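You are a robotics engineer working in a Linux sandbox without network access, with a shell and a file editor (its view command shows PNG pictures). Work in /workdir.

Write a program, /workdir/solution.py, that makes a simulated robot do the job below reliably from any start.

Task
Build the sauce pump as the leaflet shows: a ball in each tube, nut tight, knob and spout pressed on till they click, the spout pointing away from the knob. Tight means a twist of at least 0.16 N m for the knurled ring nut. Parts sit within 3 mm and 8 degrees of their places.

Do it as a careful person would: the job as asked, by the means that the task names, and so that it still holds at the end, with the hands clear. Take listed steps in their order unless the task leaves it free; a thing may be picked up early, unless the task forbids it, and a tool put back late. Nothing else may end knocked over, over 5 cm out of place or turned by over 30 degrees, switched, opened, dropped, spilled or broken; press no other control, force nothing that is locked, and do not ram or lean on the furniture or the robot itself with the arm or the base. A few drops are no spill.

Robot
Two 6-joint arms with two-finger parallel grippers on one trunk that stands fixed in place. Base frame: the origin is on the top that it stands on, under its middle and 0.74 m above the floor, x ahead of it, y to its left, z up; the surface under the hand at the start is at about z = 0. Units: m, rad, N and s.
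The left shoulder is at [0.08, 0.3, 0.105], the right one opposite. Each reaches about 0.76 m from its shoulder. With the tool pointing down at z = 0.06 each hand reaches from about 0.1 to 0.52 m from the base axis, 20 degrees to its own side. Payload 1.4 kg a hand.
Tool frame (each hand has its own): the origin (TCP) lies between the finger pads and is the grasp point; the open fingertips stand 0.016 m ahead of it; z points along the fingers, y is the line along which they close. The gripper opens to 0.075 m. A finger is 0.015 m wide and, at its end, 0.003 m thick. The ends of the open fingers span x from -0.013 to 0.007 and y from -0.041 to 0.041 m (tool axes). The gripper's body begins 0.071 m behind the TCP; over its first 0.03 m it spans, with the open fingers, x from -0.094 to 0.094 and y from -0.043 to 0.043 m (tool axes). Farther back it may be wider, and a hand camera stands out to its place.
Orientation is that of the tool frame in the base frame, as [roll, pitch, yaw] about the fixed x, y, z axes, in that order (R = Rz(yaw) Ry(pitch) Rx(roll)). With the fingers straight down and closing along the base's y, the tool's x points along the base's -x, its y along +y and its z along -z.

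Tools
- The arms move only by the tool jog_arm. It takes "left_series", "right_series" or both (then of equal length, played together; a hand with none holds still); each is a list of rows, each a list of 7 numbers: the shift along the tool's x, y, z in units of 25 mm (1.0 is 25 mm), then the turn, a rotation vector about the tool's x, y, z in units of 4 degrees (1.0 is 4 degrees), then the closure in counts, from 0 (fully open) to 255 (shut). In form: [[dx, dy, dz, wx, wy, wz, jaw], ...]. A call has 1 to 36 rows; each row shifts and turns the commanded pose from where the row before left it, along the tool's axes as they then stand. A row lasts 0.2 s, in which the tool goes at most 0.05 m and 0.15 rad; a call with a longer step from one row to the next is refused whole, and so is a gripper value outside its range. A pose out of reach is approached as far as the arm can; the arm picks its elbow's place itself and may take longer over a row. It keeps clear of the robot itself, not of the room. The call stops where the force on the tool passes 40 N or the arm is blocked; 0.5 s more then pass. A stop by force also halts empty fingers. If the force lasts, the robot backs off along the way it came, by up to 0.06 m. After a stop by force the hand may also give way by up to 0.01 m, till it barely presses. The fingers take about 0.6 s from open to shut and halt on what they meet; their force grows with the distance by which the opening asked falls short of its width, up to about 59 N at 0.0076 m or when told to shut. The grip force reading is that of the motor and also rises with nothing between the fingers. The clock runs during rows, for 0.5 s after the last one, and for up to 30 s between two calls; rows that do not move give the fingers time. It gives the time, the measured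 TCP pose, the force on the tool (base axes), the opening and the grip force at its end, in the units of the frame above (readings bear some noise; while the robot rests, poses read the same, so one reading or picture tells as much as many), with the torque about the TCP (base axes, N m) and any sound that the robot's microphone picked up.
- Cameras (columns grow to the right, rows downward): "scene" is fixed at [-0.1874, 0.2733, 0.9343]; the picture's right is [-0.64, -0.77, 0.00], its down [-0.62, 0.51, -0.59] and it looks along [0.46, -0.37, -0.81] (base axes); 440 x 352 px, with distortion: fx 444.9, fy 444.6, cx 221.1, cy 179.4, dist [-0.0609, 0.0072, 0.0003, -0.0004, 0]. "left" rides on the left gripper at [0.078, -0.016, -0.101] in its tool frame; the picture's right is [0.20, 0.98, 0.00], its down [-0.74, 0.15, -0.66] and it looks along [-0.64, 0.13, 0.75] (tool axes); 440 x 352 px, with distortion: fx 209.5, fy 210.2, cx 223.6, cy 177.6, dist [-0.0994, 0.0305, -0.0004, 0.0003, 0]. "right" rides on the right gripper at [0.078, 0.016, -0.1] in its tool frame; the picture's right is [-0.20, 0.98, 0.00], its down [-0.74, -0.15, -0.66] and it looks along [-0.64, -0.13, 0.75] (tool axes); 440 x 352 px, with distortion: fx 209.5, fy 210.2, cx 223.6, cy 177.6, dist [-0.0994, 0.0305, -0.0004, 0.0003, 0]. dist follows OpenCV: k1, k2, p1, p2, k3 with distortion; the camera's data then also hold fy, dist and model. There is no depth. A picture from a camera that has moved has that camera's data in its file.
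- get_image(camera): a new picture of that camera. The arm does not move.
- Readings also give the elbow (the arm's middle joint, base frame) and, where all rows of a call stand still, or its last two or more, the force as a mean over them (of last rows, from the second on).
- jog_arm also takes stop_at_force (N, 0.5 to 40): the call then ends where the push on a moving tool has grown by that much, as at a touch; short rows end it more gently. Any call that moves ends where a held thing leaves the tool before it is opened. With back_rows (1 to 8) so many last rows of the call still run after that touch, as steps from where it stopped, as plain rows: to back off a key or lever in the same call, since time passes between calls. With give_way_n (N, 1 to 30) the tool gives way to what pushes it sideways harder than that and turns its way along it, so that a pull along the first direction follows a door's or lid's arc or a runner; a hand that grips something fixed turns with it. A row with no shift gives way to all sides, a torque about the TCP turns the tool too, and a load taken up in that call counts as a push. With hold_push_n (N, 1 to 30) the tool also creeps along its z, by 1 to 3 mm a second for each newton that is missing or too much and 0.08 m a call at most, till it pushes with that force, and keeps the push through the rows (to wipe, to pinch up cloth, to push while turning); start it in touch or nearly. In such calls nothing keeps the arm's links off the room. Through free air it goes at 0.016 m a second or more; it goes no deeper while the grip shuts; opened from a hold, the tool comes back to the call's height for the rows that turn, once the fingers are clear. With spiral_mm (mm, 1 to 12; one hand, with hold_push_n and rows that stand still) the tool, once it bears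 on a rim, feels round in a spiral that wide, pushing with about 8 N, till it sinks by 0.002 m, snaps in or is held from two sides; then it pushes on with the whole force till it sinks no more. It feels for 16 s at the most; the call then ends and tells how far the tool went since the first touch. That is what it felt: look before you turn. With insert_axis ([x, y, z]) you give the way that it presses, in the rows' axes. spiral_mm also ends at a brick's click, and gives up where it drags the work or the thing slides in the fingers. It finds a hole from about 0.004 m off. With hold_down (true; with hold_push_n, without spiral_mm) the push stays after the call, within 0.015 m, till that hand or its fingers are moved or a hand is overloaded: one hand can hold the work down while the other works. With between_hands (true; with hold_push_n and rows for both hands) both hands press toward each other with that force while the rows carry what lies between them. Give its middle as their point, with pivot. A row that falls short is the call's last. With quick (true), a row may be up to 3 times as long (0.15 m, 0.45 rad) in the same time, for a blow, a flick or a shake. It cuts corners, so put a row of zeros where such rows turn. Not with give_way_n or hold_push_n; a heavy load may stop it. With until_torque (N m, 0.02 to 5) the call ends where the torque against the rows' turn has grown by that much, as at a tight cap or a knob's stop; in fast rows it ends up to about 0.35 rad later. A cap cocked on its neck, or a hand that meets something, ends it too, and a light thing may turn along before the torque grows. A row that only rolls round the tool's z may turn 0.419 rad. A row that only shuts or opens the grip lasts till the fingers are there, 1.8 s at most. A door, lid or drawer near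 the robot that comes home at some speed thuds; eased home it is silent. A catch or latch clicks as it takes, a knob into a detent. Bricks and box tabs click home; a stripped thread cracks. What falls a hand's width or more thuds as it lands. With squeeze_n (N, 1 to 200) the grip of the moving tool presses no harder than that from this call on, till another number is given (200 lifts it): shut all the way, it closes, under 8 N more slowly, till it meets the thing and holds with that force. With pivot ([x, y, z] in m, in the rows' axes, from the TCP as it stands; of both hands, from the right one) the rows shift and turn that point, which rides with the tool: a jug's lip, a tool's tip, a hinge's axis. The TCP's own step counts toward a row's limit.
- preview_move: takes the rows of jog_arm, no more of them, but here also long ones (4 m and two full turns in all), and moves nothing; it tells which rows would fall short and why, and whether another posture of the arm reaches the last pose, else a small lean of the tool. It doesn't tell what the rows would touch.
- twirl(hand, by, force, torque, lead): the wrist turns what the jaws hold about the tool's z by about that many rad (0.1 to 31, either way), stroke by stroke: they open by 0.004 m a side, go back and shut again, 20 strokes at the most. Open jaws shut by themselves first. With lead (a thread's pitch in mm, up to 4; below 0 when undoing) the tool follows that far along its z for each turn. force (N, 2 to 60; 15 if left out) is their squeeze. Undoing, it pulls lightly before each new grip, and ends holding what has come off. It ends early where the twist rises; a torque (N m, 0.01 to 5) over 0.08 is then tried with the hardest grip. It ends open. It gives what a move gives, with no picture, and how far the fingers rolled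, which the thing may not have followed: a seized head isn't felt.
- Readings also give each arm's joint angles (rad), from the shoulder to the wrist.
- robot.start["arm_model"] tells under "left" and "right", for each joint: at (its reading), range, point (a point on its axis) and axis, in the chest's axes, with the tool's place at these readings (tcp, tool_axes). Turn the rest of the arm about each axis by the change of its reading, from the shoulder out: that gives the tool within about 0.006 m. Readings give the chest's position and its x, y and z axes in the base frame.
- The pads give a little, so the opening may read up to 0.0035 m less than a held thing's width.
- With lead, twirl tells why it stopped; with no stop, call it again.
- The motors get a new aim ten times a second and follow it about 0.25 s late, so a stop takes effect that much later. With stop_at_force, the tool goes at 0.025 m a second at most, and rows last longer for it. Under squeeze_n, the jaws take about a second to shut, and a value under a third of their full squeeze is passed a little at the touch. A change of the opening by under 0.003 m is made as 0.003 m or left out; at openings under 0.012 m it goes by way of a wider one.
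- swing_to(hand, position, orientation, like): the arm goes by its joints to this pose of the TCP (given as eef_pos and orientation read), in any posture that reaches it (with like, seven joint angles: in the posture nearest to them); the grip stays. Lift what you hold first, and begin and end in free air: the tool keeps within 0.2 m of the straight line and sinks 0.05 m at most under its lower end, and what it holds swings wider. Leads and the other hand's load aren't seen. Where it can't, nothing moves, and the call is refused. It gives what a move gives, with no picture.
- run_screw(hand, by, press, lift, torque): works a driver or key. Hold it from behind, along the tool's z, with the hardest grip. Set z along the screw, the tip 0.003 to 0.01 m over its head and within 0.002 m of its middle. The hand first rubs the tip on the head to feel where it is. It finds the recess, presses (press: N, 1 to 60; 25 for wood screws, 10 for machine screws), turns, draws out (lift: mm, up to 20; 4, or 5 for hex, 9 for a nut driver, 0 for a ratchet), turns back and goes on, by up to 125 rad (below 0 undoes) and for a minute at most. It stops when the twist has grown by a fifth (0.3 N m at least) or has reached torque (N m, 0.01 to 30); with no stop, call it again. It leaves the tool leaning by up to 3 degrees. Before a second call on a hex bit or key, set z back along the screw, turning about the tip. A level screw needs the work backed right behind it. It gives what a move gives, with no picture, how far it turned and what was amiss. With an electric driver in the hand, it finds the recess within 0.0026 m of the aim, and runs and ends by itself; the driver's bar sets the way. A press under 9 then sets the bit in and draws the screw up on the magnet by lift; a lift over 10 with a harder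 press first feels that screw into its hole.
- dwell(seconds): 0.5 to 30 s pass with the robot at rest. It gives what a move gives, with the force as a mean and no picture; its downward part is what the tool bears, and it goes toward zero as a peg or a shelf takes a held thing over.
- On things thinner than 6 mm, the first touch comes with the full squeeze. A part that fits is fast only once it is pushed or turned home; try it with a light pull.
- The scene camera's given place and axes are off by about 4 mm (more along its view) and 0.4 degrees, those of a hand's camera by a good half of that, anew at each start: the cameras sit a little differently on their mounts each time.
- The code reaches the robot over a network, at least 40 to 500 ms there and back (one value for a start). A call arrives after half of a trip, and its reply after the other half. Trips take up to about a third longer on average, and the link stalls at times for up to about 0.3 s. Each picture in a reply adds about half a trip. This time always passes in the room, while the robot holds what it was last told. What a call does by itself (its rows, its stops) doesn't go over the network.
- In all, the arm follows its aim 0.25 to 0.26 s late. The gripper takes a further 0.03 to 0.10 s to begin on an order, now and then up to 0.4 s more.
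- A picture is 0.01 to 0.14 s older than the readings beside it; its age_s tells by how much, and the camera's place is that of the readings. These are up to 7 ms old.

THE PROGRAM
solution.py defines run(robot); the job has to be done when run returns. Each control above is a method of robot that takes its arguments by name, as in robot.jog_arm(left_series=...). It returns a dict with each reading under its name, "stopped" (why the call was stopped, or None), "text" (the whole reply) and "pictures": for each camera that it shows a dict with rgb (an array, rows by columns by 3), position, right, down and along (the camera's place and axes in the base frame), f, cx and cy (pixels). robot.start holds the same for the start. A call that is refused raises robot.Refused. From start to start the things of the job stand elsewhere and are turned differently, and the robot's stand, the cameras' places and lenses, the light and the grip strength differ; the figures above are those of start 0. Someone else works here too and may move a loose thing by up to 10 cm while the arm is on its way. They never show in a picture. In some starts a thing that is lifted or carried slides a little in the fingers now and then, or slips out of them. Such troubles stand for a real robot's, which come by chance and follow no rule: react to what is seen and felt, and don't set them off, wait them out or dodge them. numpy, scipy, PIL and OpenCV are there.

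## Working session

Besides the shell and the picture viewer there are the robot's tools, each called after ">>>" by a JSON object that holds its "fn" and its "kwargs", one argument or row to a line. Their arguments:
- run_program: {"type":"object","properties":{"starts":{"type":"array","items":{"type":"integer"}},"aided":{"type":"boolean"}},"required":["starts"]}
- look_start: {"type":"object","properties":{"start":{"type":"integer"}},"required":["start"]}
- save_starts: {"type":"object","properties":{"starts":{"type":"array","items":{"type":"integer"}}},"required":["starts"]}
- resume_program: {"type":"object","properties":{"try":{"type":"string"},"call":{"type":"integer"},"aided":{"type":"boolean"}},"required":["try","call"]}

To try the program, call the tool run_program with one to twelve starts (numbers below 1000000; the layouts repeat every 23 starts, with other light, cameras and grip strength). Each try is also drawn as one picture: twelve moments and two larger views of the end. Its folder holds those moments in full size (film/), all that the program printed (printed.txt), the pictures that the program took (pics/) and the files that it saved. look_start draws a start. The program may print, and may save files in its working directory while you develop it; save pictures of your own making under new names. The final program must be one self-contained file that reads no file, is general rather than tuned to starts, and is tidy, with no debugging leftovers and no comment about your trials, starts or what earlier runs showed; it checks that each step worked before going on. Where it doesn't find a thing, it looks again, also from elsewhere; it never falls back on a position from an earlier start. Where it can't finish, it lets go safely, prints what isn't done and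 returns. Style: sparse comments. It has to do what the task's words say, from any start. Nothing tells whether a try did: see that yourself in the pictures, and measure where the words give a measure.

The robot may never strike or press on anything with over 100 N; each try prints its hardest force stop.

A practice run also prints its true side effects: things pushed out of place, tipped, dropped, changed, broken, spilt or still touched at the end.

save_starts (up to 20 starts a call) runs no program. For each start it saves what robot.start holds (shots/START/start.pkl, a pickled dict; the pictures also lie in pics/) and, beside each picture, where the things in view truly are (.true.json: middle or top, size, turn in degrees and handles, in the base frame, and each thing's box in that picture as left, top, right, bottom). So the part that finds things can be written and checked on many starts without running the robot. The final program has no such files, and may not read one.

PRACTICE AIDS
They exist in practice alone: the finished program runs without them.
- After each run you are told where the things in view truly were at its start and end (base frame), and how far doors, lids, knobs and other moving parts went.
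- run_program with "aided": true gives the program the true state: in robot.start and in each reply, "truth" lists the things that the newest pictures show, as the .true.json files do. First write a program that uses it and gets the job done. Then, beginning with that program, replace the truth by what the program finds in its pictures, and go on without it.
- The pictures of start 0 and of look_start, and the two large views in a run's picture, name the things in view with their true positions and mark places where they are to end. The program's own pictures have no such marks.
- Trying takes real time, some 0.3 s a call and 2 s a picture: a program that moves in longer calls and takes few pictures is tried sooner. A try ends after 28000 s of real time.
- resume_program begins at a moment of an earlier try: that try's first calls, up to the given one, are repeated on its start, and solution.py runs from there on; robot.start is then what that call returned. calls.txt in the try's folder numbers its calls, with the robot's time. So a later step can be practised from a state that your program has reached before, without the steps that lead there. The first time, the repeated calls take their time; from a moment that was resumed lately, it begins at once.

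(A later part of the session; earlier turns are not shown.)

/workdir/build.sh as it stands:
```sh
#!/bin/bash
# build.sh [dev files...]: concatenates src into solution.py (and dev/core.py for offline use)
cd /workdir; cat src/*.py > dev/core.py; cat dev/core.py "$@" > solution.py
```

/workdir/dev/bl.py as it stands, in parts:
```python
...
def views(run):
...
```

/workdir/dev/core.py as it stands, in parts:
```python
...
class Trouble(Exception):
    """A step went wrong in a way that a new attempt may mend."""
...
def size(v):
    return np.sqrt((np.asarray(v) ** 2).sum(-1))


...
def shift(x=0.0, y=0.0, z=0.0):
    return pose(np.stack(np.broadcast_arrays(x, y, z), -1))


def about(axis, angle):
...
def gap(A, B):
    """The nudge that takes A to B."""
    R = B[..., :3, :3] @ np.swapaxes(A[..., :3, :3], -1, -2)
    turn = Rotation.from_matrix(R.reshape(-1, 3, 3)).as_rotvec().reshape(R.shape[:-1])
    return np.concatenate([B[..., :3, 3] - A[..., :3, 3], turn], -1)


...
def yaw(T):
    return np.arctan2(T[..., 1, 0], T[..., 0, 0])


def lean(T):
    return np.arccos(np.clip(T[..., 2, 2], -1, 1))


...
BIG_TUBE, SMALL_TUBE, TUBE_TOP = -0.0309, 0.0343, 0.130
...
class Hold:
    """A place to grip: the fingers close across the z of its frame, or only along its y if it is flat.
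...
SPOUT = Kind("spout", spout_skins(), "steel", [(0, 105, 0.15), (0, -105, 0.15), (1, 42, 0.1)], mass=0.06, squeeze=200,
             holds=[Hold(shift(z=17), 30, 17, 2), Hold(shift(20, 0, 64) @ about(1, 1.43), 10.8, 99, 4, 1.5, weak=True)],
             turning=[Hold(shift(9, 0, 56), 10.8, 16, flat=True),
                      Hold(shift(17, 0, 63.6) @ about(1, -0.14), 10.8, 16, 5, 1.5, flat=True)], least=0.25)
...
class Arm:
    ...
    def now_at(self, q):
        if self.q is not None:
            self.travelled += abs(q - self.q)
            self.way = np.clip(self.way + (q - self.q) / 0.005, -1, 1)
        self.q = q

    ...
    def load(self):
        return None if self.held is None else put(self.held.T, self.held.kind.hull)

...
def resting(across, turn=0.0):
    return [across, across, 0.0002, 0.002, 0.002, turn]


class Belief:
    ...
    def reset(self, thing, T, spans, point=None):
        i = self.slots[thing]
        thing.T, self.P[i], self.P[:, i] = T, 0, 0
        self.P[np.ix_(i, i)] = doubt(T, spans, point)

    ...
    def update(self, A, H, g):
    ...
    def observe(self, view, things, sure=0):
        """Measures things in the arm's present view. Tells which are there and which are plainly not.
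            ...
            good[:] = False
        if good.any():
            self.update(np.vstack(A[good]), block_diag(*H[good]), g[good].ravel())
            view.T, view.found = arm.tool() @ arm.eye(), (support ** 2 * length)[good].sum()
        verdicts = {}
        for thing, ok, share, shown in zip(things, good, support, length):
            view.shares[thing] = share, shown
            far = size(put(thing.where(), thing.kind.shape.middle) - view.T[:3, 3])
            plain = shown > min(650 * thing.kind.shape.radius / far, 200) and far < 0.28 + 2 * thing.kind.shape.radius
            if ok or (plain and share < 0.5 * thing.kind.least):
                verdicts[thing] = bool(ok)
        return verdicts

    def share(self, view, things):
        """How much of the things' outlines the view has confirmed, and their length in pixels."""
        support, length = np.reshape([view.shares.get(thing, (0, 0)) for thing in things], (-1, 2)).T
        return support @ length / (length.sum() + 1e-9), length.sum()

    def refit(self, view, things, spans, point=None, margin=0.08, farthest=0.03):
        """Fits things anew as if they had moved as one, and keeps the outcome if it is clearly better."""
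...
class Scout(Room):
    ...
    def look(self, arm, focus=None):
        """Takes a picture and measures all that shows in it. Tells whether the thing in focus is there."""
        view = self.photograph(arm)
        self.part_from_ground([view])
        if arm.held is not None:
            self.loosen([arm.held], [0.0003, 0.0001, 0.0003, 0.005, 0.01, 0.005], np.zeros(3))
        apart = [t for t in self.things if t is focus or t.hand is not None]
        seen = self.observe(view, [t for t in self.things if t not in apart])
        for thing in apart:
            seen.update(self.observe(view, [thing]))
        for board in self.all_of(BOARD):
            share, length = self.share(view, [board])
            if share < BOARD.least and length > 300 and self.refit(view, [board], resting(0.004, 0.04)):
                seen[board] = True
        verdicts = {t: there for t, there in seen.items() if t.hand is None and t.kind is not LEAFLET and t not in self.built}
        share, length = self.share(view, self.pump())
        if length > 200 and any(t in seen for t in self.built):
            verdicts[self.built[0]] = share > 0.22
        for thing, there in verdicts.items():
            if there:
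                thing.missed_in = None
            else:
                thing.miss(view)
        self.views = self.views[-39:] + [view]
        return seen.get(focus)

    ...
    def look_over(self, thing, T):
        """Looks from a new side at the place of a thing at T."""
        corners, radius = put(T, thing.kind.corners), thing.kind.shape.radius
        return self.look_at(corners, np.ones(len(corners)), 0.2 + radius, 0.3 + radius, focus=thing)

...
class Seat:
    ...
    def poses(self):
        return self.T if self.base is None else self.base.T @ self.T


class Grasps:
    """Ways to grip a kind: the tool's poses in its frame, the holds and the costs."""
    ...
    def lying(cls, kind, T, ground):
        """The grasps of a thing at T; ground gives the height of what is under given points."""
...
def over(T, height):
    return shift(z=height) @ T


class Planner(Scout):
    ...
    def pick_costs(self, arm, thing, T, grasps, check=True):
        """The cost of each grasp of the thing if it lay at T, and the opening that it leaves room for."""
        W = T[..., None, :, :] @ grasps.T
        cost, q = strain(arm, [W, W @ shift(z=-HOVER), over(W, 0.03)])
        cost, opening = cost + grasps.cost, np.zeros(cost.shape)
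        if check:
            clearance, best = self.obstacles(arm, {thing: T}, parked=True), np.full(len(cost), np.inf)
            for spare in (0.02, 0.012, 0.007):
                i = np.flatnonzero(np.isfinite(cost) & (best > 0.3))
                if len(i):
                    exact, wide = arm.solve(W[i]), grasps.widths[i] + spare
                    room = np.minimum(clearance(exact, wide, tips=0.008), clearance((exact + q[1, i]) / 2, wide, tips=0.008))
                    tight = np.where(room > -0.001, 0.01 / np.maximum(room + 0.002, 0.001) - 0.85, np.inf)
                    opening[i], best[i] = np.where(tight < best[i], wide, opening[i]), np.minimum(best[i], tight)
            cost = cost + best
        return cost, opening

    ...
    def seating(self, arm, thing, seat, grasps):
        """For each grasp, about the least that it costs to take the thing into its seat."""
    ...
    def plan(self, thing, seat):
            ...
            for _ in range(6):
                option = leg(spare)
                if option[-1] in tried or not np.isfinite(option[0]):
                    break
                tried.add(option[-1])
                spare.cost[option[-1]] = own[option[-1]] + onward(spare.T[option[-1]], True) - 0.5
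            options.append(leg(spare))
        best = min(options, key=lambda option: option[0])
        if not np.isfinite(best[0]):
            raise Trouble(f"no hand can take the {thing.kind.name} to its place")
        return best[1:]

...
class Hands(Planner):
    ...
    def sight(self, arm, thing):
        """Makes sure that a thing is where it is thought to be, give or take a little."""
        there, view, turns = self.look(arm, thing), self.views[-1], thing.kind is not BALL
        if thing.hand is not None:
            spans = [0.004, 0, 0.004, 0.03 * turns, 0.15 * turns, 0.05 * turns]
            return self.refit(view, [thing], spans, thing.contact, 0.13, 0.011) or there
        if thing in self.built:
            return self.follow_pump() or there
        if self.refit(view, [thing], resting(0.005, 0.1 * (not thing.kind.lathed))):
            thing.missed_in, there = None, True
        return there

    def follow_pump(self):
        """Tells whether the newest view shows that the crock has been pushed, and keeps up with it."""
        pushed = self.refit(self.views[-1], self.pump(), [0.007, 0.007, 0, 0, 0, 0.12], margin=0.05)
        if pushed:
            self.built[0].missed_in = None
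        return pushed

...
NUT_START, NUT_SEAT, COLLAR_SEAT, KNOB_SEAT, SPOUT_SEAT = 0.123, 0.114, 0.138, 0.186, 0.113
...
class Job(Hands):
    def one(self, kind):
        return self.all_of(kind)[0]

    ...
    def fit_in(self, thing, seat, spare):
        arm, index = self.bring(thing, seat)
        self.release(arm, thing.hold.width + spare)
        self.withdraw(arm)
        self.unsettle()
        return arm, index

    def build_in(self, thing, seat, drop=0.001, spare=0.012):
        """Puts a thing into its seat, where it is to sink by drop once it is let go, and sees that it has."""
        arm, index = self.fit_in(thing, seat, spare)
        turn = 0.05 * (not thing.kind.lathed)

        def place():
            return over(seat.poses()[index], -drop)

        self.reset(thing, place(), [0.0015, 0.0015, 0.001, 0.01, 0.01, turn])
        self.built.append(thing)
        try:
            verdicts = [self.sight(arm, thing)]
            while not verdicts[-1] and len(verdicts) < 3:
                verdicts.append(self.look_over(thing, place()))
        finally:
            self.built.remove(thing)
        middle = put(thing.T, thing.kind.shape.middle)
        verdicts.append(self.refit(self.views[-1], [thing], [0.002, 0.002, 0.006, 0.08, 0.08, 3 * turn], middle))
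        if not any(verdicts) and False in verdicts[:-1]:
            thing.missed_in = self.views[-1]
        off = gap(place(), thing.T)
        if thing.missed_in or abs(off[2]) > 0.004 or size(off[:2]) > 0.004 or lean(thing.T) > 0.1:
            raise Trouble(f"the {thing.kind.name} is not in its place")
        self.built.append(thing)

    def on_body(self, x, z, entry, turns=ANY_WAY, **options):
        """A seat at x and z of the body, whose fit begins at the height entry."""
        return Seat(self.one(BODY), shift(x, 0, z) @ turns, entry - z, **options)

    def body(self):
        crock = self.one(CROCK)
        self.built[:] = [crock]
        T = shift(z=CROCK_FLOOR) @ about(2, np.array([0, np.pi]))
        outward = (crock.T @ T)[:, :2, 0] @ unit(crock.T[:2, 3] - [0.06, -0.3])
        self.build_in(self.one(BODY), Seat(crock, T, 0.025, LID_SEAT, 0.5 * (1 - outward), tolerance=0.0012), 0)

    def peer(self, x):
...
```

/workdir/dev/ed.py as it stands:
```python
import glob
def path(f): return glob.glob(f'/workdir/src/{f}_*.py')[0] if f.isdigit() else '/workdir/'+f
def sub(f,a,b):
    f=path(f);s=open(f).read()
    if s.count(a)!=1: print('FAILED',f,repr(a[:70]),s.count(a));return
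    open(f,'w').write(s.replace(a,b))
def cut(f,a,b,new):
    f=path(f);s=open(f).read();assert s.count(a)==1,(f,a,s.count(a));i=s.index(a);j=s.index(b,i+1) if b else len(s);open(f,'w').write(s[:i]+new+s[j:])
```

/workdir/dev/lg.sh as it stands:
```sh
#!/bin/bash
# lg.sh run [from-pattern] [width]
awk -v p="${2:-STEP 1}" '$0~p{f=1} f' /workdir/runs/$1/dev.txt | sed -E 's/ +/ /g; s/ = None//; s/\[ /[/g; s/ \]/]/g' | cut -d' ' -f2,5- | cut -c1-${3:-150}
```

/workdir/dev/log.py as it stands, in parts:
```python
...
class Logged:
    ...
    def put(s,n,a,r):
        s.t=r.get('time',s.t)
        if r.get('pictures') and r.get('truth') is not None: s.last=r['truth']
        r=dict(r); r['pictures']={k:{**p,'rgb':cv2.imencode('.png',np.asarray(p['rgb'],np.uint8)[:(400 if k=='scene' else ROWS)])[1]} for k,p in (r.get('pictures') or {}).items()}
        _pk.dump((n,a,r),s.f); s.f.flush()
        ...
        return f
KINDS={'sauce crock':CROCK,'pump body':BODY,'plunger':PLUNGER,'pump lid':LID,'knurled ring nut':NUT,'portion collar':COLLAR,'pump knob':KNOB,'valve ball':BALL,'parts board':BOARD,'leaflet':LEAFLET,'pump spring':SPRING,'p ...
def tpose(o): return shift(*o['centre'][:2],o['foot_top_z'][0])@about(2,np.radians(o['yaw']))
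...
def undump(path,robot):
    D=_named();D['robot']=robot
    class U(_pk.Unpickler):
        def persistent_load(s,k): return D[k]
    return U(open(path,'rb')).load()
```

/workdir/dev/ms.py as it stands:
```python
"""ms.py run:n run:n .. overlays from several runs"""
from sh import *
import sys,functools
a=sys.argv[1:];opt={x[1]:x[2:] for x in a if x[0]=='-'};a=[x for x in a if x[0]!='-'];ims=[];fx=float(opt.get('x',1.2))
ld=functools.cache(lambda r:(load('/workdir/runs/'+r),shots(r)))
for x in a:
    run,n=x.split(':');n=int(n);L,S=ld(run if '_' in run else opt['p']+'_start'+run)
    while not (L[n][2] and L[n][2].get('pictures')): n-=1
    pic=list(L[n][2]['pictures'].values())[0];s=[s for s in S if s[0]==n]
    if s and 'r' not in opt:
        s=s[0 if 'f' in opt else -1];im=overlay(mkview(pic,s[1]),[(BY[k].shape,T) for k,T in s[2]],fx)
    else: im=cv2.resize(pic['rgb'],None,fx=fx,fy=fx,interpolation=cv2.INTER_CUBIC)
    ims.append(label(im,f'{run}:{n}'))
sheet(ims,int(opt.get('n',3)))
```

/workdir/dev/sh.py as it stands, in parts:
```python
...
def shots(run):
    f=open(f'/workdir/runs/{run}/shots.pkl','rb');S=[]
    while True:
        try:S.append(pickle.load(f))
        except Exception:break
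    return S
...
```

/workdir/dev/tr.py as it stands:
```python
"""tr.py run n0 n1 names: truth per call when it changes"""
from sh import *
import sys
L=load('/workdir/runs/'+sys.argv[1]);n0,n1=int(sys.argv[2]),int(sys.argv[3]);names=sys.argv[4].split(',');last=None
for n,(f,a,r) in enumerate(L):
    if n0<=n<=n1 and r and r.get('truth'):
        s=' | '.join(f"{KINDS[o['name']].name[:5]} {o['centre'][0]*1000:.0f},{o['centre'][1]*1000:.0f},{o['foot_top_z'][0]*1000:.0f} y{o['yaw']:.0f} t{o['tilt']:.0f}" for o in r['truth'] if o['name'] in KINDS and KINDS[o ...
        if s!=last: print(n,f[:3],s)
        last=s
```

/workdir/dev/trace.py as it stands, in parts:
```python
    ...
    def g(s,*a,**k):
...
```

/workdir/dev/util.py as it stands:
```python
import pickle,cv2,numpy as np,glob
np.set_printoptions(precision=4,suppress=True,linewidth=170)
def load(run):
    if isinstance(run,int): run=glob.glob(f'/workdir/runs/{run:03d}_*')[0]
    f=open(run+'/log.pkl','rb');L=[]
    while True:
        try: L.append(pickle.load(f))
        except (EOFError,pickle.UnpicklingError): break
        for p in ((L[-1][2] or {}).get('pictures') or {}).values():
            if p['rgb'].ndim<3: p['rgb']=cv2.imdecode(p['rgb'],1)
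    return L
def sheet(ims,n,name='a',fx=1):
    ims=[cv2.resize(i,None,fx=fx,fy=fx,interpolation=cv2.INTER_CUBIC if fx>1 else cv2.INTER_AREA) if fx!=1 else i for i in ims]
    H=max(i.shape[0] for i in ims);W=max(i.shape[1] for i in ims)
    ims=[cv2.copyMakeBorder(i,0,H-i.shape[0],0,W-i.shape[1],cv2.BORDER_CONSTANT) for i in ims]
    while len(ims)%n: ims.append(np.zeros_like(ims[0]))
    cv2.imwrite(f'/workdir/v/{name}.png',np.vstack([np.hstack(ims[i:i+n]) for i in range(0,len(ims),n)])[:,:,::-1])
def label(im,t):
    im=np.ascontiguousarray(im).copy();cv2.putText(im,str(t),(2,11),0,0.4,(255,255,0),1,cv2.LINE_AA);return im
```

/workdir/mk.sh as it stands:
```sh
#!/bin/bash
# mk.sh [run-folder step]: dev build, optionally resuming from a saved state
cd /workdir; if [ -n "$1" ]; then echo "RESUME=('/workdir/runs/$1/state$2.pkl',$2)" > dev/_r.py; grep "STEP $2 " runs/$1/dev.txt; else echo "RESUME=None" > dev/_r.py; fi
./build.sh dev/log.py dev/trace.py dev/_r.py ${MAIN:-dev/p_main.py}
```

View /workdir/v/a.png

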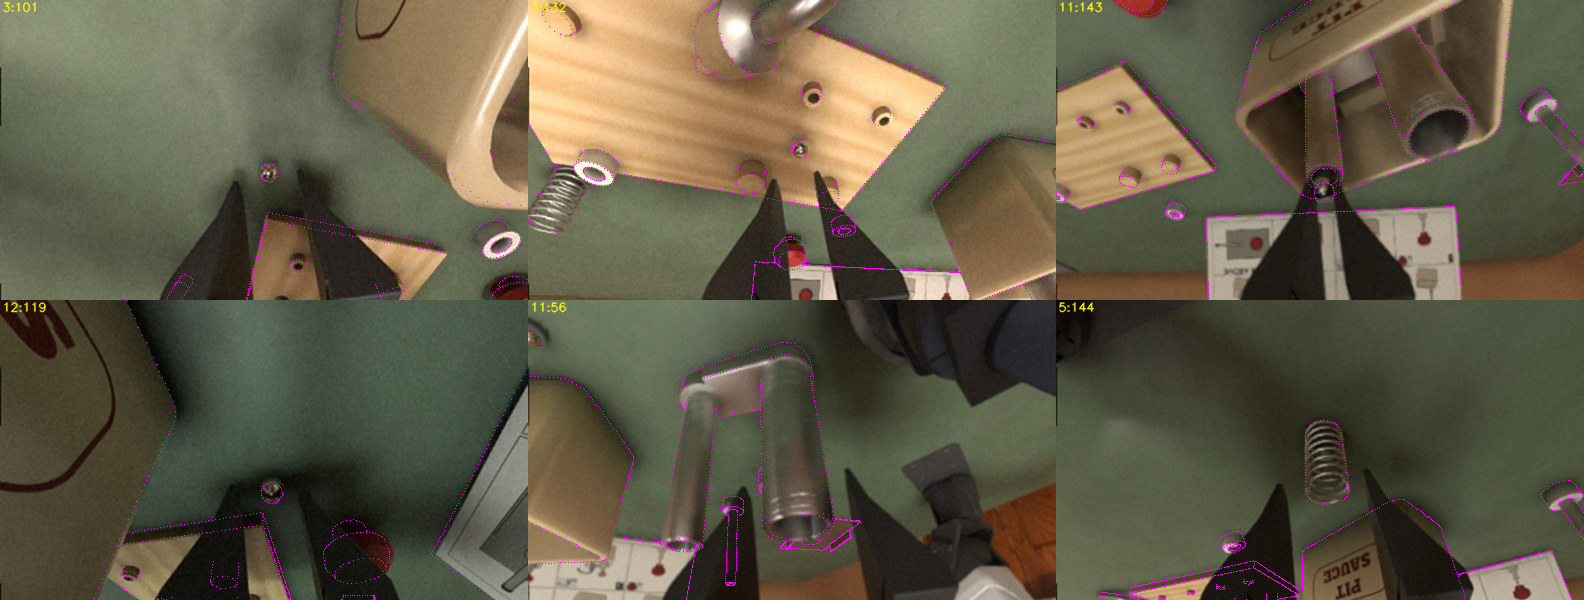

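```bash
cd /workdir; dev/lg.sh 024_start6 "STEP 13" 150 | head -52; dev/py tr.py 024_start6 655 730 spout
```

```text
657 ==== STEP 13 spout on
658 plan spout seat = (right T[17.4 12.5 67.9]l108y-180 . 0.018 spare 104) T[17.4 12.5 67.9]l108y-180
658 > pick right spout T[17.4 12.5 67.9]l108y-180 . 0.018
661 look right spout boar+65 P0
661 !! pick the spout has moved
661 TROUBLE the spout has moved
663 > look_over spout T[371.3 -403. 16.]l102y-65
665 look right spout = True leaf+96 boar+69 spou+30/0.2mm P0
665 look_over spout T[371.3 -403. 16.]l102y-65 = True
665 plan spout seat = (right T[17.4 12.6 67.9]l108y-180 . 0.018 spare 8) T[17.4 12.6 67.9]l108y-180
665 > pick right spout T[17.4 12.6 67.9]l108y-180 . 0.018
667 look right spout boar+63 P0
667 REFIT spout 0.18>0.36 [-0.5 -2.2 0. -0. 0. 0.4]
669 reach T[305.5 -454.2 34.1]l150y107 0.002 miss [-0.8 -1. 1.2] bias [0. -3. -4. 8. -3. -1.]
670 look right spout boar+64 P0
671 reach T[305.6 -454.2 34.1]l150y107 0.002 miss [0. -1.2 1.5] bias [0. -3. -4. 8. -3. -1.]
672 look right spout boar+63 P0
673 reach T[305.5 -454.3 34.1]l150y107 0.002 miss [-1.1 -0.8 0.5] bias [0. -3. -4. 8. -3. -1.]
674 look right spout boar+64 P0
678 reach T[315.9 -450.7 15.]l150y107 0.001 miss [1.2 0.7 -6.7] bias [16. 39. 10. -39. 5. -8.]
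679 look right spout boar+63 P0
680 !! reach the right hand meets something
680 TROUBLE the right hand meets something
681 plan spout seat = (right T[17.4 12.6 67.9]l108y-180 . 0.018 spare 45) T[17.4 12.6 67.9]l108y-180
681 > pick right spout T[17.4 12.6 67.9]l108y-180 . 0.018
683 look right spout = True boar+65 spou+32/0.5mm P0
686 reach T[305.3 -454.4 34.1]l150y108 0.002 miss [-1.5 0.2 0.] bias [-2. -2. -7. 10. -2. -6.]
687 look right spout = True boar+66 spou+27/0.3mm P0
691 reach T[315.6 -450.9 15.1]l150y108 0.001 miss [1. 2.1 -6.5] bias [20. 34. 15. -42. 5. -0.]
692 look right spout = True boar+62 spou+25/0.2mm P0
693 !! reach the right hand meets something
693 TROUBLE the right hand meets something
694 plan spout seat = (right T[18.4 13.1 61.1]l79y-180 . 0.031 spare 74) T[18.4 13.1 61.1]l79y-180
694 > pick right spout T[18.4 13.1 61.1]l79y-180 . 0.031
696 look right spout = True boar+64 spou+26/0.2mm P0
699 reach T[321.9 -449.2 39.1]l179y108 0.002 miss [-1.6 0.3 -0.4] bias [0. -1. -7. 9. -2. -0.]
700 look right spout = True boar+60 spou+29/0.1mm P0
704 reach T[321.9 -448.8 17.1]l179y108 0.001 miss [-0.5 0.8 -2.3] bias [-1. 1. 13. -8. -7. -1.]
705 look right spout = True boar+53 spou+28/0.1mm P0
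709 reach T[321.9 -448.9 17.]l179y108 0.001 miss [-0.5 0.7 -2.1] bias [2. 18. 14. -10. -11. 0.]
710 look right spout = True boar+50 spou+25/0.1mm P0
711 set_jaw 0 200 w 9.9
713 look right spout boar+54 P0 held T[26.3 59.4 3.]l79y172
713 plan spout seat = (right T[17.9 14.7 60.7]l79y-180 . 0.000 spare 71) T[17.9 14.7 60.7]l79y-180
713 > lower right spare 71
715 look right spout = True croc+82 spou+28/4.9mm P82 held T[23. 60.1 -0.5]l77y174
715 REFIT spout 0.28>0.58 [3.7 -2.8 -9.7 -5.6 5.6 -3.8]
719 reach T[313. -14.8 45.6]l172y110 0.002 miss [0.8 0.1 1.4] bias [3. -11. -8. 10. -1. 2.]
720 look right spout = True croc+76 spou+63/0.1mm P76 held T[26.7 57.3 -10.1]l70y170
721 reach T[313.2 -15. 24.4]l173y111 0.002 miss [0.7 0.1 -0.8] bias [3. -11. -8. 10. -1. 2.]
722 look right spout = True croc+79 spou+76/0.4mm P79 held T[26.8 57.2 -10.5]l70y171
722 > sink right spare 71 0 0.003
655 jog spout 353,-448,-14 y-64 t112
681 jog spout 352,-447,-14 y-64 t112
711 jog spout 349,-449,-14 y-65 t111
712 jog spout 349,-446,2 y-65 t111
714 jog spout 339,-11,16 y-61 t114
716 jog spout 342,-11,2 y-63 t106
717 jog spout 340,-11,4 y-62 t106
718 jog spout 341,-11,8 y-63 t107
721 jog spout 341,-12,-10 y-62 t106
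723 jog spout 342,-10,-12 y-62 t107
724 jog spout 343,-11,-11 y-62 t107
725 jog spout 343,-14,-13 y-61 t106
```

```bash
cd /workdir; dev/py ms.py -p024 6:661 6:676 6:690 12:570 12:593 11:667
```

```text
(no output)
```

View /workdir/v/a.png

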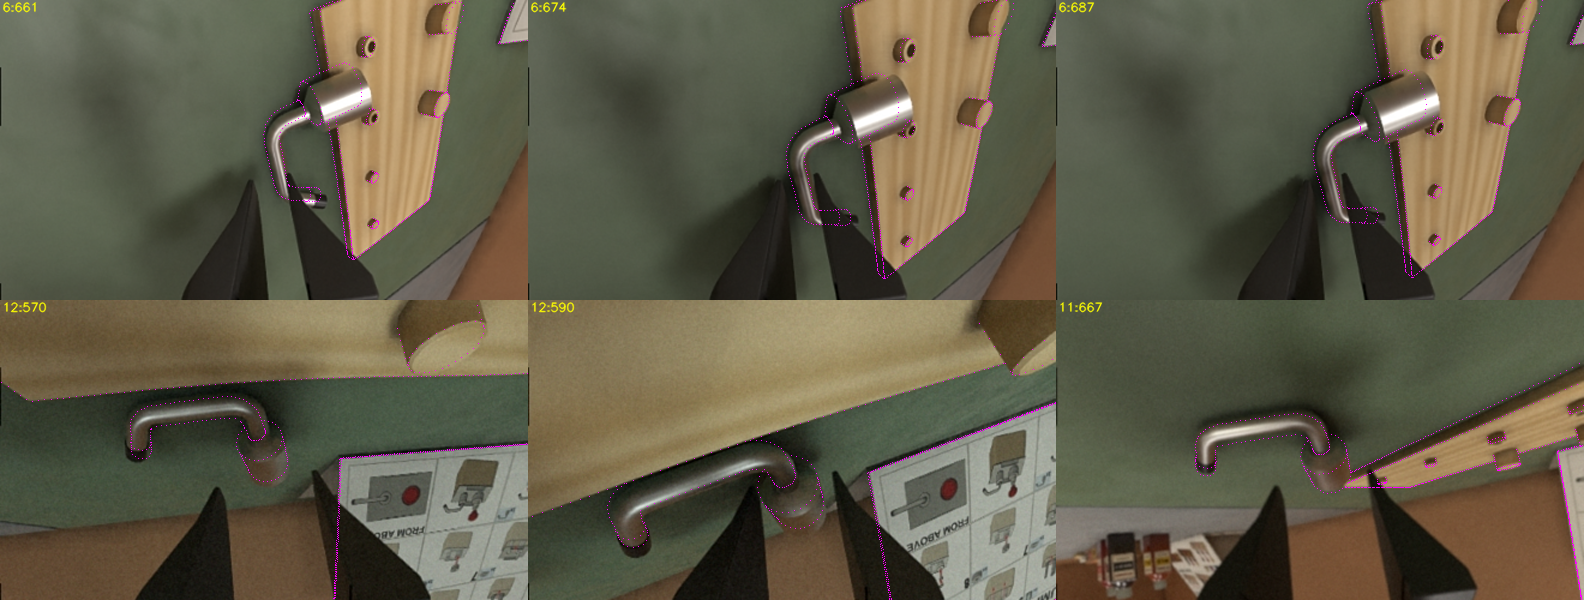

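```bash
cd /workdir; sed -n '/^def fit/,$p' src/50_view.py; dev/py - <<'E'
from sh import *
for run,n in (('024_start6',661),('024_start6',680),('024_start12',570),('024_start12',596),('024_start11',667)):
    L=load('/workdir/runs/'+run);o=[o for k in range(n+1) if L[k][2] and L[k][2].get('truth') for o in L[k][2]['truth'] if o['name']=='pump spout'][-1]
    print(run,n,o['centre'],o['yaw'],o['tilt'])
    for k in range(3):
        j=undump(f'/workdir/runs/{run}/trouble{n}.pkl',None);t=j.one(SPOUT);v=j.views[-1];v.arm.now_at(v.q);v.arm.way=v.way
        d=lambda:(put(t.T,SPOUT.shape.middle).round(4),np.degrees([yaw(t.T),lean(t.T)]).round(1),np.round(j.share(v,[t]),2))
        if k==0: print('  ',*d())
        r=j.refit(v,[t],[.004,.004,.004,.08,.08,.08],put(t.T,SPOUT.shape.middle));print('    ',r,*d())
E
```

```text
def fit(items, S):
    """Fits items (view, shape, pose, what may hide it) whose nudges have the joint covariance S.

    Returns for each its nudge, information matrix and vector, the share of its outline found, that outline's length
    in pixels, and lastly how many pixels the search had to span.
    """
    n = len(items)
    edges = [view.visible_edges(shape, T, others) for view, shape, T, others in items]
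    x, blur = search(items, edges, S)
    H, g, traced = np.zeros((n, 6, 6)), np.zeros((n, 6)), np.zeros((n, 6))
    levers = [lever(-T[:3, :3] @ shape.middle) for _, shape, T, _ in items]
    flaws = np.array([G @ np.diag(np.repeat([0.0003, 0.003], 3) ** 2) @ G.T for G in levers])
    for reach in (3, 2.5, 2, 1.5, 1.5) if blur > 0.8 else (2, 1.5, 1.5):
        rows = []
        for k, (view, shape, T, others) in enumerate(items):
            if size((x[k] - traced[k]) * np.repeat([1, 0.04], 3)) > 0.003:
                edges[k], traced[k] = view.visible_edges(shape, nudge(T, x[k]), others), x[k]
            J, offset, weight, length = view.evidence(shape, nudge(T, x[k]), edges[k], reach)
            rows.append((J, offset + J @ x[k], weight, length))
        for _ in range(4):
            for k, (J, offset, weight, _) in enumerate(rows):
                w = 0.6 * weight / (1 + ((J @ x[k] - offset) * 2.5 / reach) ** 2) ** 2
                H[k], g[k] = J.T @ (J * w[:, None]), J.T @ (w * offset)
            damp = np.linalg.inv(np.eye(6) + H @ flaws)
            H, g = damp @ H, (damp @ g[..., None])[..., 0]
            x = (S @ np.linalg.solve(np.eye(6 * n) + block_diag(*H) @ S, g.ravel())).reshape(n, 6)
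    found = np.array([(weight * np.exp(-(J @ y - offset) ** 2)).sum() for y, (J, offset, weight, _) in zip(x, rows)])
    length = np.array([row[3] for row in rows])
    return x, H, g, found / np.maximum(length, 1), length, blur


024_start6 661 [0.353, -0.448, 0.016] -64.0 112
   [ 0.352 -0.448  0.009] [-65.  101.5] [  0.18 388.24]
     True [ 0.35  -0.449  0.015] [-65.9 110.8] [  0.49 390.02]
     True [ 0.351 -0.448  0.012] [-63.5 111.1] [  0.5  392.07]
     True [ 0.351 -0.448  0.012] [-63.6 111. ] [  0.5  390.14]
024_start6 680 [0.353, -0.448, 0.016] -64.0 112
   [ 0.352 -0.45   0.009] [-64.6 101.5] [  0.2  404.51]
     True [ 0.353 -0.45   0.016] [-63.5 111.6] [  0.64 412.14]
     True [ 0.353 -0.45   0.016] [-63.5 111.6] [  0.64 412.15]
     True [ 0.353 -0.45   0.016] [-63.5 111.6] [  0.64 412.12]
024_start12 570 [0.559, -0.45, 0.013] -64.0 106
   [ 0.567 -0.449  0.01 ] [-59.8 102. ] [  0.13 531.85]
     True [ 0.559 -0.449  0.015] [-63.8 106.1] [  0.54 564.31]
     True [ 0.559 -0.449  0.015] [-63.9 106.1] [  0.53 566.2 ]
     True [ 0.559 -0.449  0.015] [-63.9 106.1] [  0.54 562.53]
024_start12 596 [0.559, -0.45, 0.013] -64.0 106
   [ 0.559 -0.449  0.01 ] [-61.3 102. ] [  0.21 486.2 ]
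     True [ 0.559 -0.448  0.014] [-63.4 105.2] [  0.55 573.4 ]
     True [ 0.559 -0.448  0.014] [-63.4 105.2] [  0.55 581.01]
     True [ 0.559 -0.448  0.014] [-63.5 105.2] [  0.55 573.91]
024_start11 667 [0.341, -0.51, 0.013] -106.0 106
   [ 0.34  -0.511  0.016] [-106.3  104.2] [  0.24 515.39]
     True [ 0.339 -0.51   0.014] [-105.4  107.4] [  0.4  527.12]
     True [ 0.339 -0.51   0.014] [-105.5  107.4] [  0.39 530.55]
     True [ 0.339 -0.51   0.014] [-105.5  107.4] [  0.39 530.34]
```

```bash
cd /workdir; dev/lg.sh 024_start11 "STEP 13" 130 | grep -vE "reach T|height|set_jaw" | sed -n '1,3p;18,75p'; dev/lg.sh 024_start6 "STEP 6" 150 | head -16
```

```text
616 ==== STEP 13 spout on
616 plan spout seat = (right T[0.1 3.1 18.6]l83y88 . 0.050 spare 120) T[0.1 3.1 18.6]l83y88
616 > pick right spout T[0.1 3.1 18.6]l83y88 . 0.050
639 > release right 0.050
642 look right spout = True boar+67 spou+34/2.1mm P0
642 plan spout seat = (right T[0.2 3.3 19.]l90y-93 . 0.050 spare 20) T[0.2 3.3 19.]l90y-93
642 > pick right spout T[0.2 3.3 19.]l90y-93 . 0.050
644 look right spout = True boar+66 spou+36/0.4mm P0
647 look right spout = True boar+53 spou+36/0.7mm P0
649 look right spout = True boar+50 spou+49/0.6mm P0
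652 look right spout = True boar+62 spou+38/0.6mm P0 held T[-17.8 0. 3.5]l92y-90
652 plan spout seat = (right T[0.1 2.9 17.9]l92y-94 . 0.000 spare 64) T[0.1 2.9 17.9]l92y-94
652 > lower right spare 64
654 look right spout = True boar+59 spou+41/0.3mm P0 held T[-17.6 0.1 3.4]l92y-90
657 look right spout = True boar+62 spou+39/0.1mm P0 held T[-17.5 0.1 3.3]l92y-90
660 look right spout = True boar+55 spou+47/0.0mm P0 held T[-17.5 0.1 3.3]l92y-90
660 > sink right spare 64 0 0.003
661 sink right spare 64 0 0.003 = True
661 > sink right spare 64 0 0.006
662 sink right spare 64 0 0.006 = True
662 > release right 0.050
665 look right spout = True boar+61 spou+37/1.7mm P0
665 plan spout seat = (right T[0. 0.7 19.7]l120y-91 . 0.050 seat 0) T[0. 0.7 19.7]l120y-91
665 > pick right spout T[0. 0.7 19.7]l120y-91 . 0.050
667 look right spout boar+54 P0
667 !! pick the spout has moved
667 TROUBLE the spout has moved
668 > look_over spout T[382.8 -489.2 23.8]l104y-106
670 look right spout boar+62 P0
670 > locate spout . (. 0.130)
670 best_guess spout . spout (. 0.130) = (0.393 0.350 T[382.8 -489.1 23.2]l108y-106 0.150)
670 plan spout seat = (right T[0.2 3.3 19.]l90y-93 . 0.050 spare 69) T[0.2 3.3 19.]l90y-93
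670 > pick right spout T[0.2 3.3 19.]l90y-93 . 0.050
672 look right spout = True boar+60 spou+36/0.6mm P0
675 look right spout = True boar+59 spou+43/0.4mm P0
678 look right spout = True boar+53 spou+52/0.3mm P0
681 look right spout = True boar+62 spou+42/0.5mm P0 held T[-19. 0.2 3.2]l91y-90
681 plan spout seat = (right T[0.3 2.9 19.]l91y-97 . 0.000 spare 45) T[0.3 2.9 19.]l91y-97
681 > lower right spare 45
683 look right spout = True spou+43/0.3mm P0 held T[-19. 0.1 3.5]l91y-90
685 look right spout = True spou+41/0.1mm P0 held T[-19.1 0.1 3.6]l91y-90
688 look right spout = True spou+47/0.1mm P0 held T[-19. 0.2 3.6]l91y-90
688 > sink right spare 45 0 0.003
689 sink right spare 45 0 0.003 = True
689 > sink right spare 45 0 0.006
690 sink right spare 45 0 0.006 = True
690 > release right 0.050
693 look right spout = True boar+62 spou+39/1.9mm P0
693 plan spout seat = (right T[0. 0.7 19.7]l120y-92 . 0.050 seat 0) T[0. 0.7 19.7]l120y-92
693 > pick right spout T[0. 0.7 19.7]l120y-92 . 0.050
695 look right spout = True boar+51 spou+33/1.1mm P0
698 look right spout = True spou+34/1.0mm P0
701 look right spout = True spou+28/0.3mm P0
704 look right spout = True spou+57/0.6mm P0 held T[-18.5 0. 10.]l116y-92
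704 plan spout seat = (right T[-0. 0.9 21.1]l116y-94 . 0.000 spare 79) T[-0. 0.9 21.1]l116y-94
704 > lower right spare 79
707 look right spout = True leaf+86 spou+56/0.4mm P0 held T[-18.2 0.2 9.8]l116y-92
710 look right spout = True leaf+83 spou+56/0.3mm P0 held T[-18. 0.2 9.6]l116y-92
713 look right spout = True spou+52/0.2mm P0 held T[-17.9 0.3 9.5]l116y-92
713 > sink right spare 79 0 0.003
714 sink right spare 79 0 0.003 = True
227 ==== STEP 6 lid
227 plan lid seat = (left T[-24.8 49.8 19.6]l140y180 . 0.009 seat 0) T[-24.8 49.8 19.6]l140y180
227 > pick left lid T[-24.8 49.8 19.6]l140y180 . 0.009
230 look left lid = True boar+53 lid+57/2.3mm P0
233 reach T[430.1 287.9 36.4]l140y119 0.002 miss [-0.8 0. -0.4] bias [2. -3. -2. -0. -1. -1.]
234 look left lid = True boar+51 lid+51/1.6mm P0
236 !! reach the left hand meets something
236 TROUBLE the left hand meets something
238 plan lid seat = (left T[-3.7 -49.8 20.3]l170y180 . 0.014 spare 92) T[-3.7 -49.8 20.3]l170y180
238 > pick left lid T[-3.7 -49.8 20.3]l170y180 . 0.014
240 look left lid = False croc+60 knob+54 lid-13/0.5mm P60
240 REFIT lid 0.13>0.63 [7.9 -12.8 0. 0. 0. -2.5]
240 !! pick the lid is not quite where it was
240 TROUBLE the lid is not quite where it was
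241 plan lid seat = (left T[-24.8 49.8 19.6]l140y180 . 0.009 seat 0) T[-24.8 49.8 19.6]l140y180
241 > pick left lid T[-24.8 49.8 19.6]l140y180 . 0.009
```

```bash
cd /workdir; dev/py - <<'E'
from ed import *
cut('90','    def build_in(self','    def on_body','''    def build_in(self, thing, seat, drop=0.001, spare=0.012):
        """Puts a thing into its seat, where it is to sink by drop once it is let go, and sees that it has."""
        arm, index = self.fit_in(thing, seat, spare)
        turn, votes, seen_at = 0.05 * (not thing.kind.lathed), [], None

        def assume_seated():
            self.reset(thing, over(seat.poses()[index], -drop), [0.0015, 0.0015, 0.001, 0.01, 0.01, turn])

        while len(votes) < 4 and -2 < sum(votes) < 1:
            assume_seated()
            self.built.append(thing)
            try:
                there = self.look_over(thing, thing.T) if votes else self.sight(arm, thing)
            finally:
                self.built.remove(thing)
            middle = put(thing.T, thing.kind.shape.middle)
            there = self.refit(self.views[-1], [thing], [0.002, 0.002, 0.006, 0.08, 0.08, 3 * turn], middle) or there
            off = gap(over(seat.poses()[index], -drop), thing.T)
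            if there is None or off[2] < -0.004:
                votes.append(0)
            elif there and off[2] < 0.004 and size(off[:2]) < 0.004 and lean(thing.T) < 0.1:
                votes.append(1)
            else:
                votes.append(-1)
                seen_at = thing.T if there else seen_at
        if votes[-1] < 1:
            assume_seated()
        if sum(votes) < 0:
            if seen_at is None:
                thing.missed_in = self.views[-1]
            else:
                self.reset(thing, seen_at, np.repeat([0.002, 0.03], 3))
            raise Trouble(f"the {thing.kind.name} is not in its place")
        self.built.append(thing)

''')
cut('85','        if thing in self.built:\n            return self.follow_pump()','    def follow_pump','''        return thing in self.built and self.follow_pump() or there

''')
sub('80','''            seen.update(self.observe(view, [thing]))
''','''            seen.update(self.observe(view, [thing]))
        if focus is not None and focus.hand is None and focus not in self.built:
            turn = 0.08 * (not focus.kind.lathed)
            spans = resting(0.005, turn) if lean(focus.T) < 0.12 else np.repeat([0.004, 0.08], 3)
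            if self.refit(view, [focus], spans, put(focus.T, focus.kind.shape.middle)):
                seen[focus] = True
''')
sub('85','''            for spare in (0.02, 0.012, 0.007):
                i = np.flatnonzero(np.isfinite(cost) & (best > 0.3))''','''            for spare, risk in ((0.02, 0), (0.012, 0.7), (0.007, 2)):
                i = np.flatnonzero(np.isfinite(cost) & (best > 0.3 + risk))''')
sub('85','0.001) - 0.85, np.inf)','0.001) - 0.85 + risk, np.inf)')
sub('60','min(650 * thing.kind.shape.radius / far, 200)','min(850 * thing.kind.shape.radius / far, 300)')
sub('30','''Hold(shift(20, 0, 64) @ about(1, 1.43), 10.8, 99, 4, 1.5, weak=True)],''','''Hold(shift(z=46), 10.8, 99, 4, 2, weak=True),
                    *(Hold(shift(x, 0, 61.2 + 0.14 * x) @ about(1, 1.43), 10.8, 99, 4, x / 13, weak=True) for x in (20, 40))],''')
sub('85','''        if not np.isfinite(best[0]):
            raise''','''        if not np.isfinite(best[0]):
            thing.missed_in = self.views[-1] if thing.hand is None else None
            raise''')
E
./build.sh; dev/lg.sh 024_start12 "STEP 13" 150 | awk '$1>=630 && $1<=660'; dev/py - <<'E'
from rp import *
j=undump('/workdir/runs/024_start4/trouble558.pkl',None)
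t=j.one(SPOUT);g=Grasps.lying(SPOUT,t.T,j.ground);print(len(g.T),g.weak.sum())
turns = np.radians(np.arange(-130, 131, 10))
seat = j.on_body(SMALL_TUBE, SPOUT_SEAT + 0.001, TUBE_TOP, about(2, turns), cost=0.3 * abs(turns))
for dz in (0,.003):
  t.T=over(t.T,dz);g=Grasps.lying(SPOUT,t.T,j.ground)
  for a in j.arms[1:]:
    c,o=j.pick_costs(a,t,t.T,g);c0,_=j.pick_costs(a,t,t.T,g,False);s=j.seating(a,t,seat,g);print(a.name,np.isfinite(c).sum(),np.isfinite(c0).sum(),c.min(),np.isfinite(s).sum(),(c+s).min(),[(SPOUT.holds.index(g.holds[i]),c[i].round(1),o[i]) for i in np.argsort(c)[:4]])
E
```

```text
630 reach T[254. 28.5 33.3]l133y-131 0.002 miss [1.1 -1.1 0.1] bias [-1. -1. 3. -3. -1. -0.]
631 look right spout = True leaf+76 spou+40/0.5mm P0
632 reach T[254.2 28.5 33.1]l134y-131 0.002 miss [1. -0. 0.5] bias [-1. -1. 3. -3. -1. -0.]
633 look right spout = True leaf+75 spou+38/0.5mm P0
637 reach T[264.8 40.5 17.9]l134y-132 0.001 miss [0.2 -0.7 0.6] bias [-5. -3. 12. -14. -3. 0.]
638 look right spout = True spou+39/0.6mm P0
639 set_jaw 0 200 w 28.8
641 look right spout = True leaf+79 spou+60/1.0mm P0 held T[-15.4 0.2 10.4]l120y-92
641 plan spout seat = (right T[0. 1.2 18.5]l120y-93 . 0.000 seat 3) T[0. 1.2 18.5]l120y-93
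641 > lower right seat 3
641 !! lower the right arm finds no free way
641 TROUBLE the right arm finds no free way
643 look right spout = True leaf+93 boar+61 croc+57 lid+57 body+50 spou+58/0.2mm P56 held T[-15.4 0.2 10.2]l120y-92
643 > lower right spare 37
645 look right spout = True spou+52/0.1mm P0 held T[-15.3 0.2 10.2]l120y-92
646 reach T[183.7 130.9 45.2]l135y-111 0.002 miss [-0.7 -0.6 0.6] bias [-1. -1. 3. -3. -1. 0.]
647 look right spout = True spou+50/0.1mm P0 held T[-15.3 0.1 10.2]l120y-92
648 reach T[183.7 130.9 24.2]l135y-111 0.002 miss [-0.4 -0.6 1.2] bias [-1. -1. 3. -3. -1. 0.]
649 look right spout = True spou+45/0.1mm P0 held T[-15.2 0.2 10.1]l120y-91
649 > sink right spare 37 0 0.003
649 height right spare 37 = 0.005
650 height right spare 37 = 0.004
650 sink right spare 37 0 0.003 = True
650 > sink right spare 37 0 0.006
650 height right spare 37 = 0.004
651 height right spare 37 = 0.004
651 sink right spare 37 0 0.006 = True
651 > release right 0.050
652 set_jaw 0.050 w 49.9
654 look right spout = True spou+42/3.3mm P0
654 plan spout seat = (left T[0.1 1.4 14.6]l75y-93 . 0.050 spare 38) T[0.1 1.4 14.6]l75y-93
654 > pick left spout T[0.1 1.4 14.6]l75y-93 . 0.050
657 look left spout = True spou+38/1.6mm P0
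658 reach T[185.3 135.7 42.7]l176y71 0.002 miss [0.2 1.1 1.3] bias [0. 0. -1. 0. 0. -0.]
659 look left spout = True spou+43/1.1mm P0
660 reach T[185.5 136.1 43.]l176y71 0.002 miss [-1.1 -0.8 0.4] bias [0. 0. -1. 0. 0. -0.]
128 118
right 21 60 6.11400825596949 4 inf [(1, np.float64(6.1), np.float64(0.0228)), (1, np.float64(6.1), np.float64(0.0228)), (1, np.float64(7.0), np.float64(0.0228)), (1, np.float64(7.3), np.float64(0.0228))]
right 64 113 4.225204746751268 18 8.7781921395154 [(0, np.float64(4.2), np.float64(0.05)), (0, np.float64(4.3), np.float64(0.041999999999999996)), (2, np.float64(4.5), np.float64(0.0308)), (2, np.float64(4.6), np.float64(0.0308))]
```

```bash
cd /workdir
free -m | head -2; df -h /workdir | tail -1; du -sh runs; rm -rf runs/0{02,04,05,06,07,08,09,10,12,13,14,15,17,18}_*; ./build.sh; dev/py pl.py 4; ./mk.sh
```

```text
               total        used        free      shared  buff/cache   available
Mem:            3984         358        3269          13         593        3626
/dev/vda        252G  4.9G   77G   6% /
3.2G	runs
4 bod:r30 bal:? bal:? spr:r15 plu:r30 lid:l0~,l35 nut:r30 nut:R-90r12 fir:r22 sec:r22 kno:r22 kno:R0r24 spo:r75 spo:R-20l30F han: 36
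```

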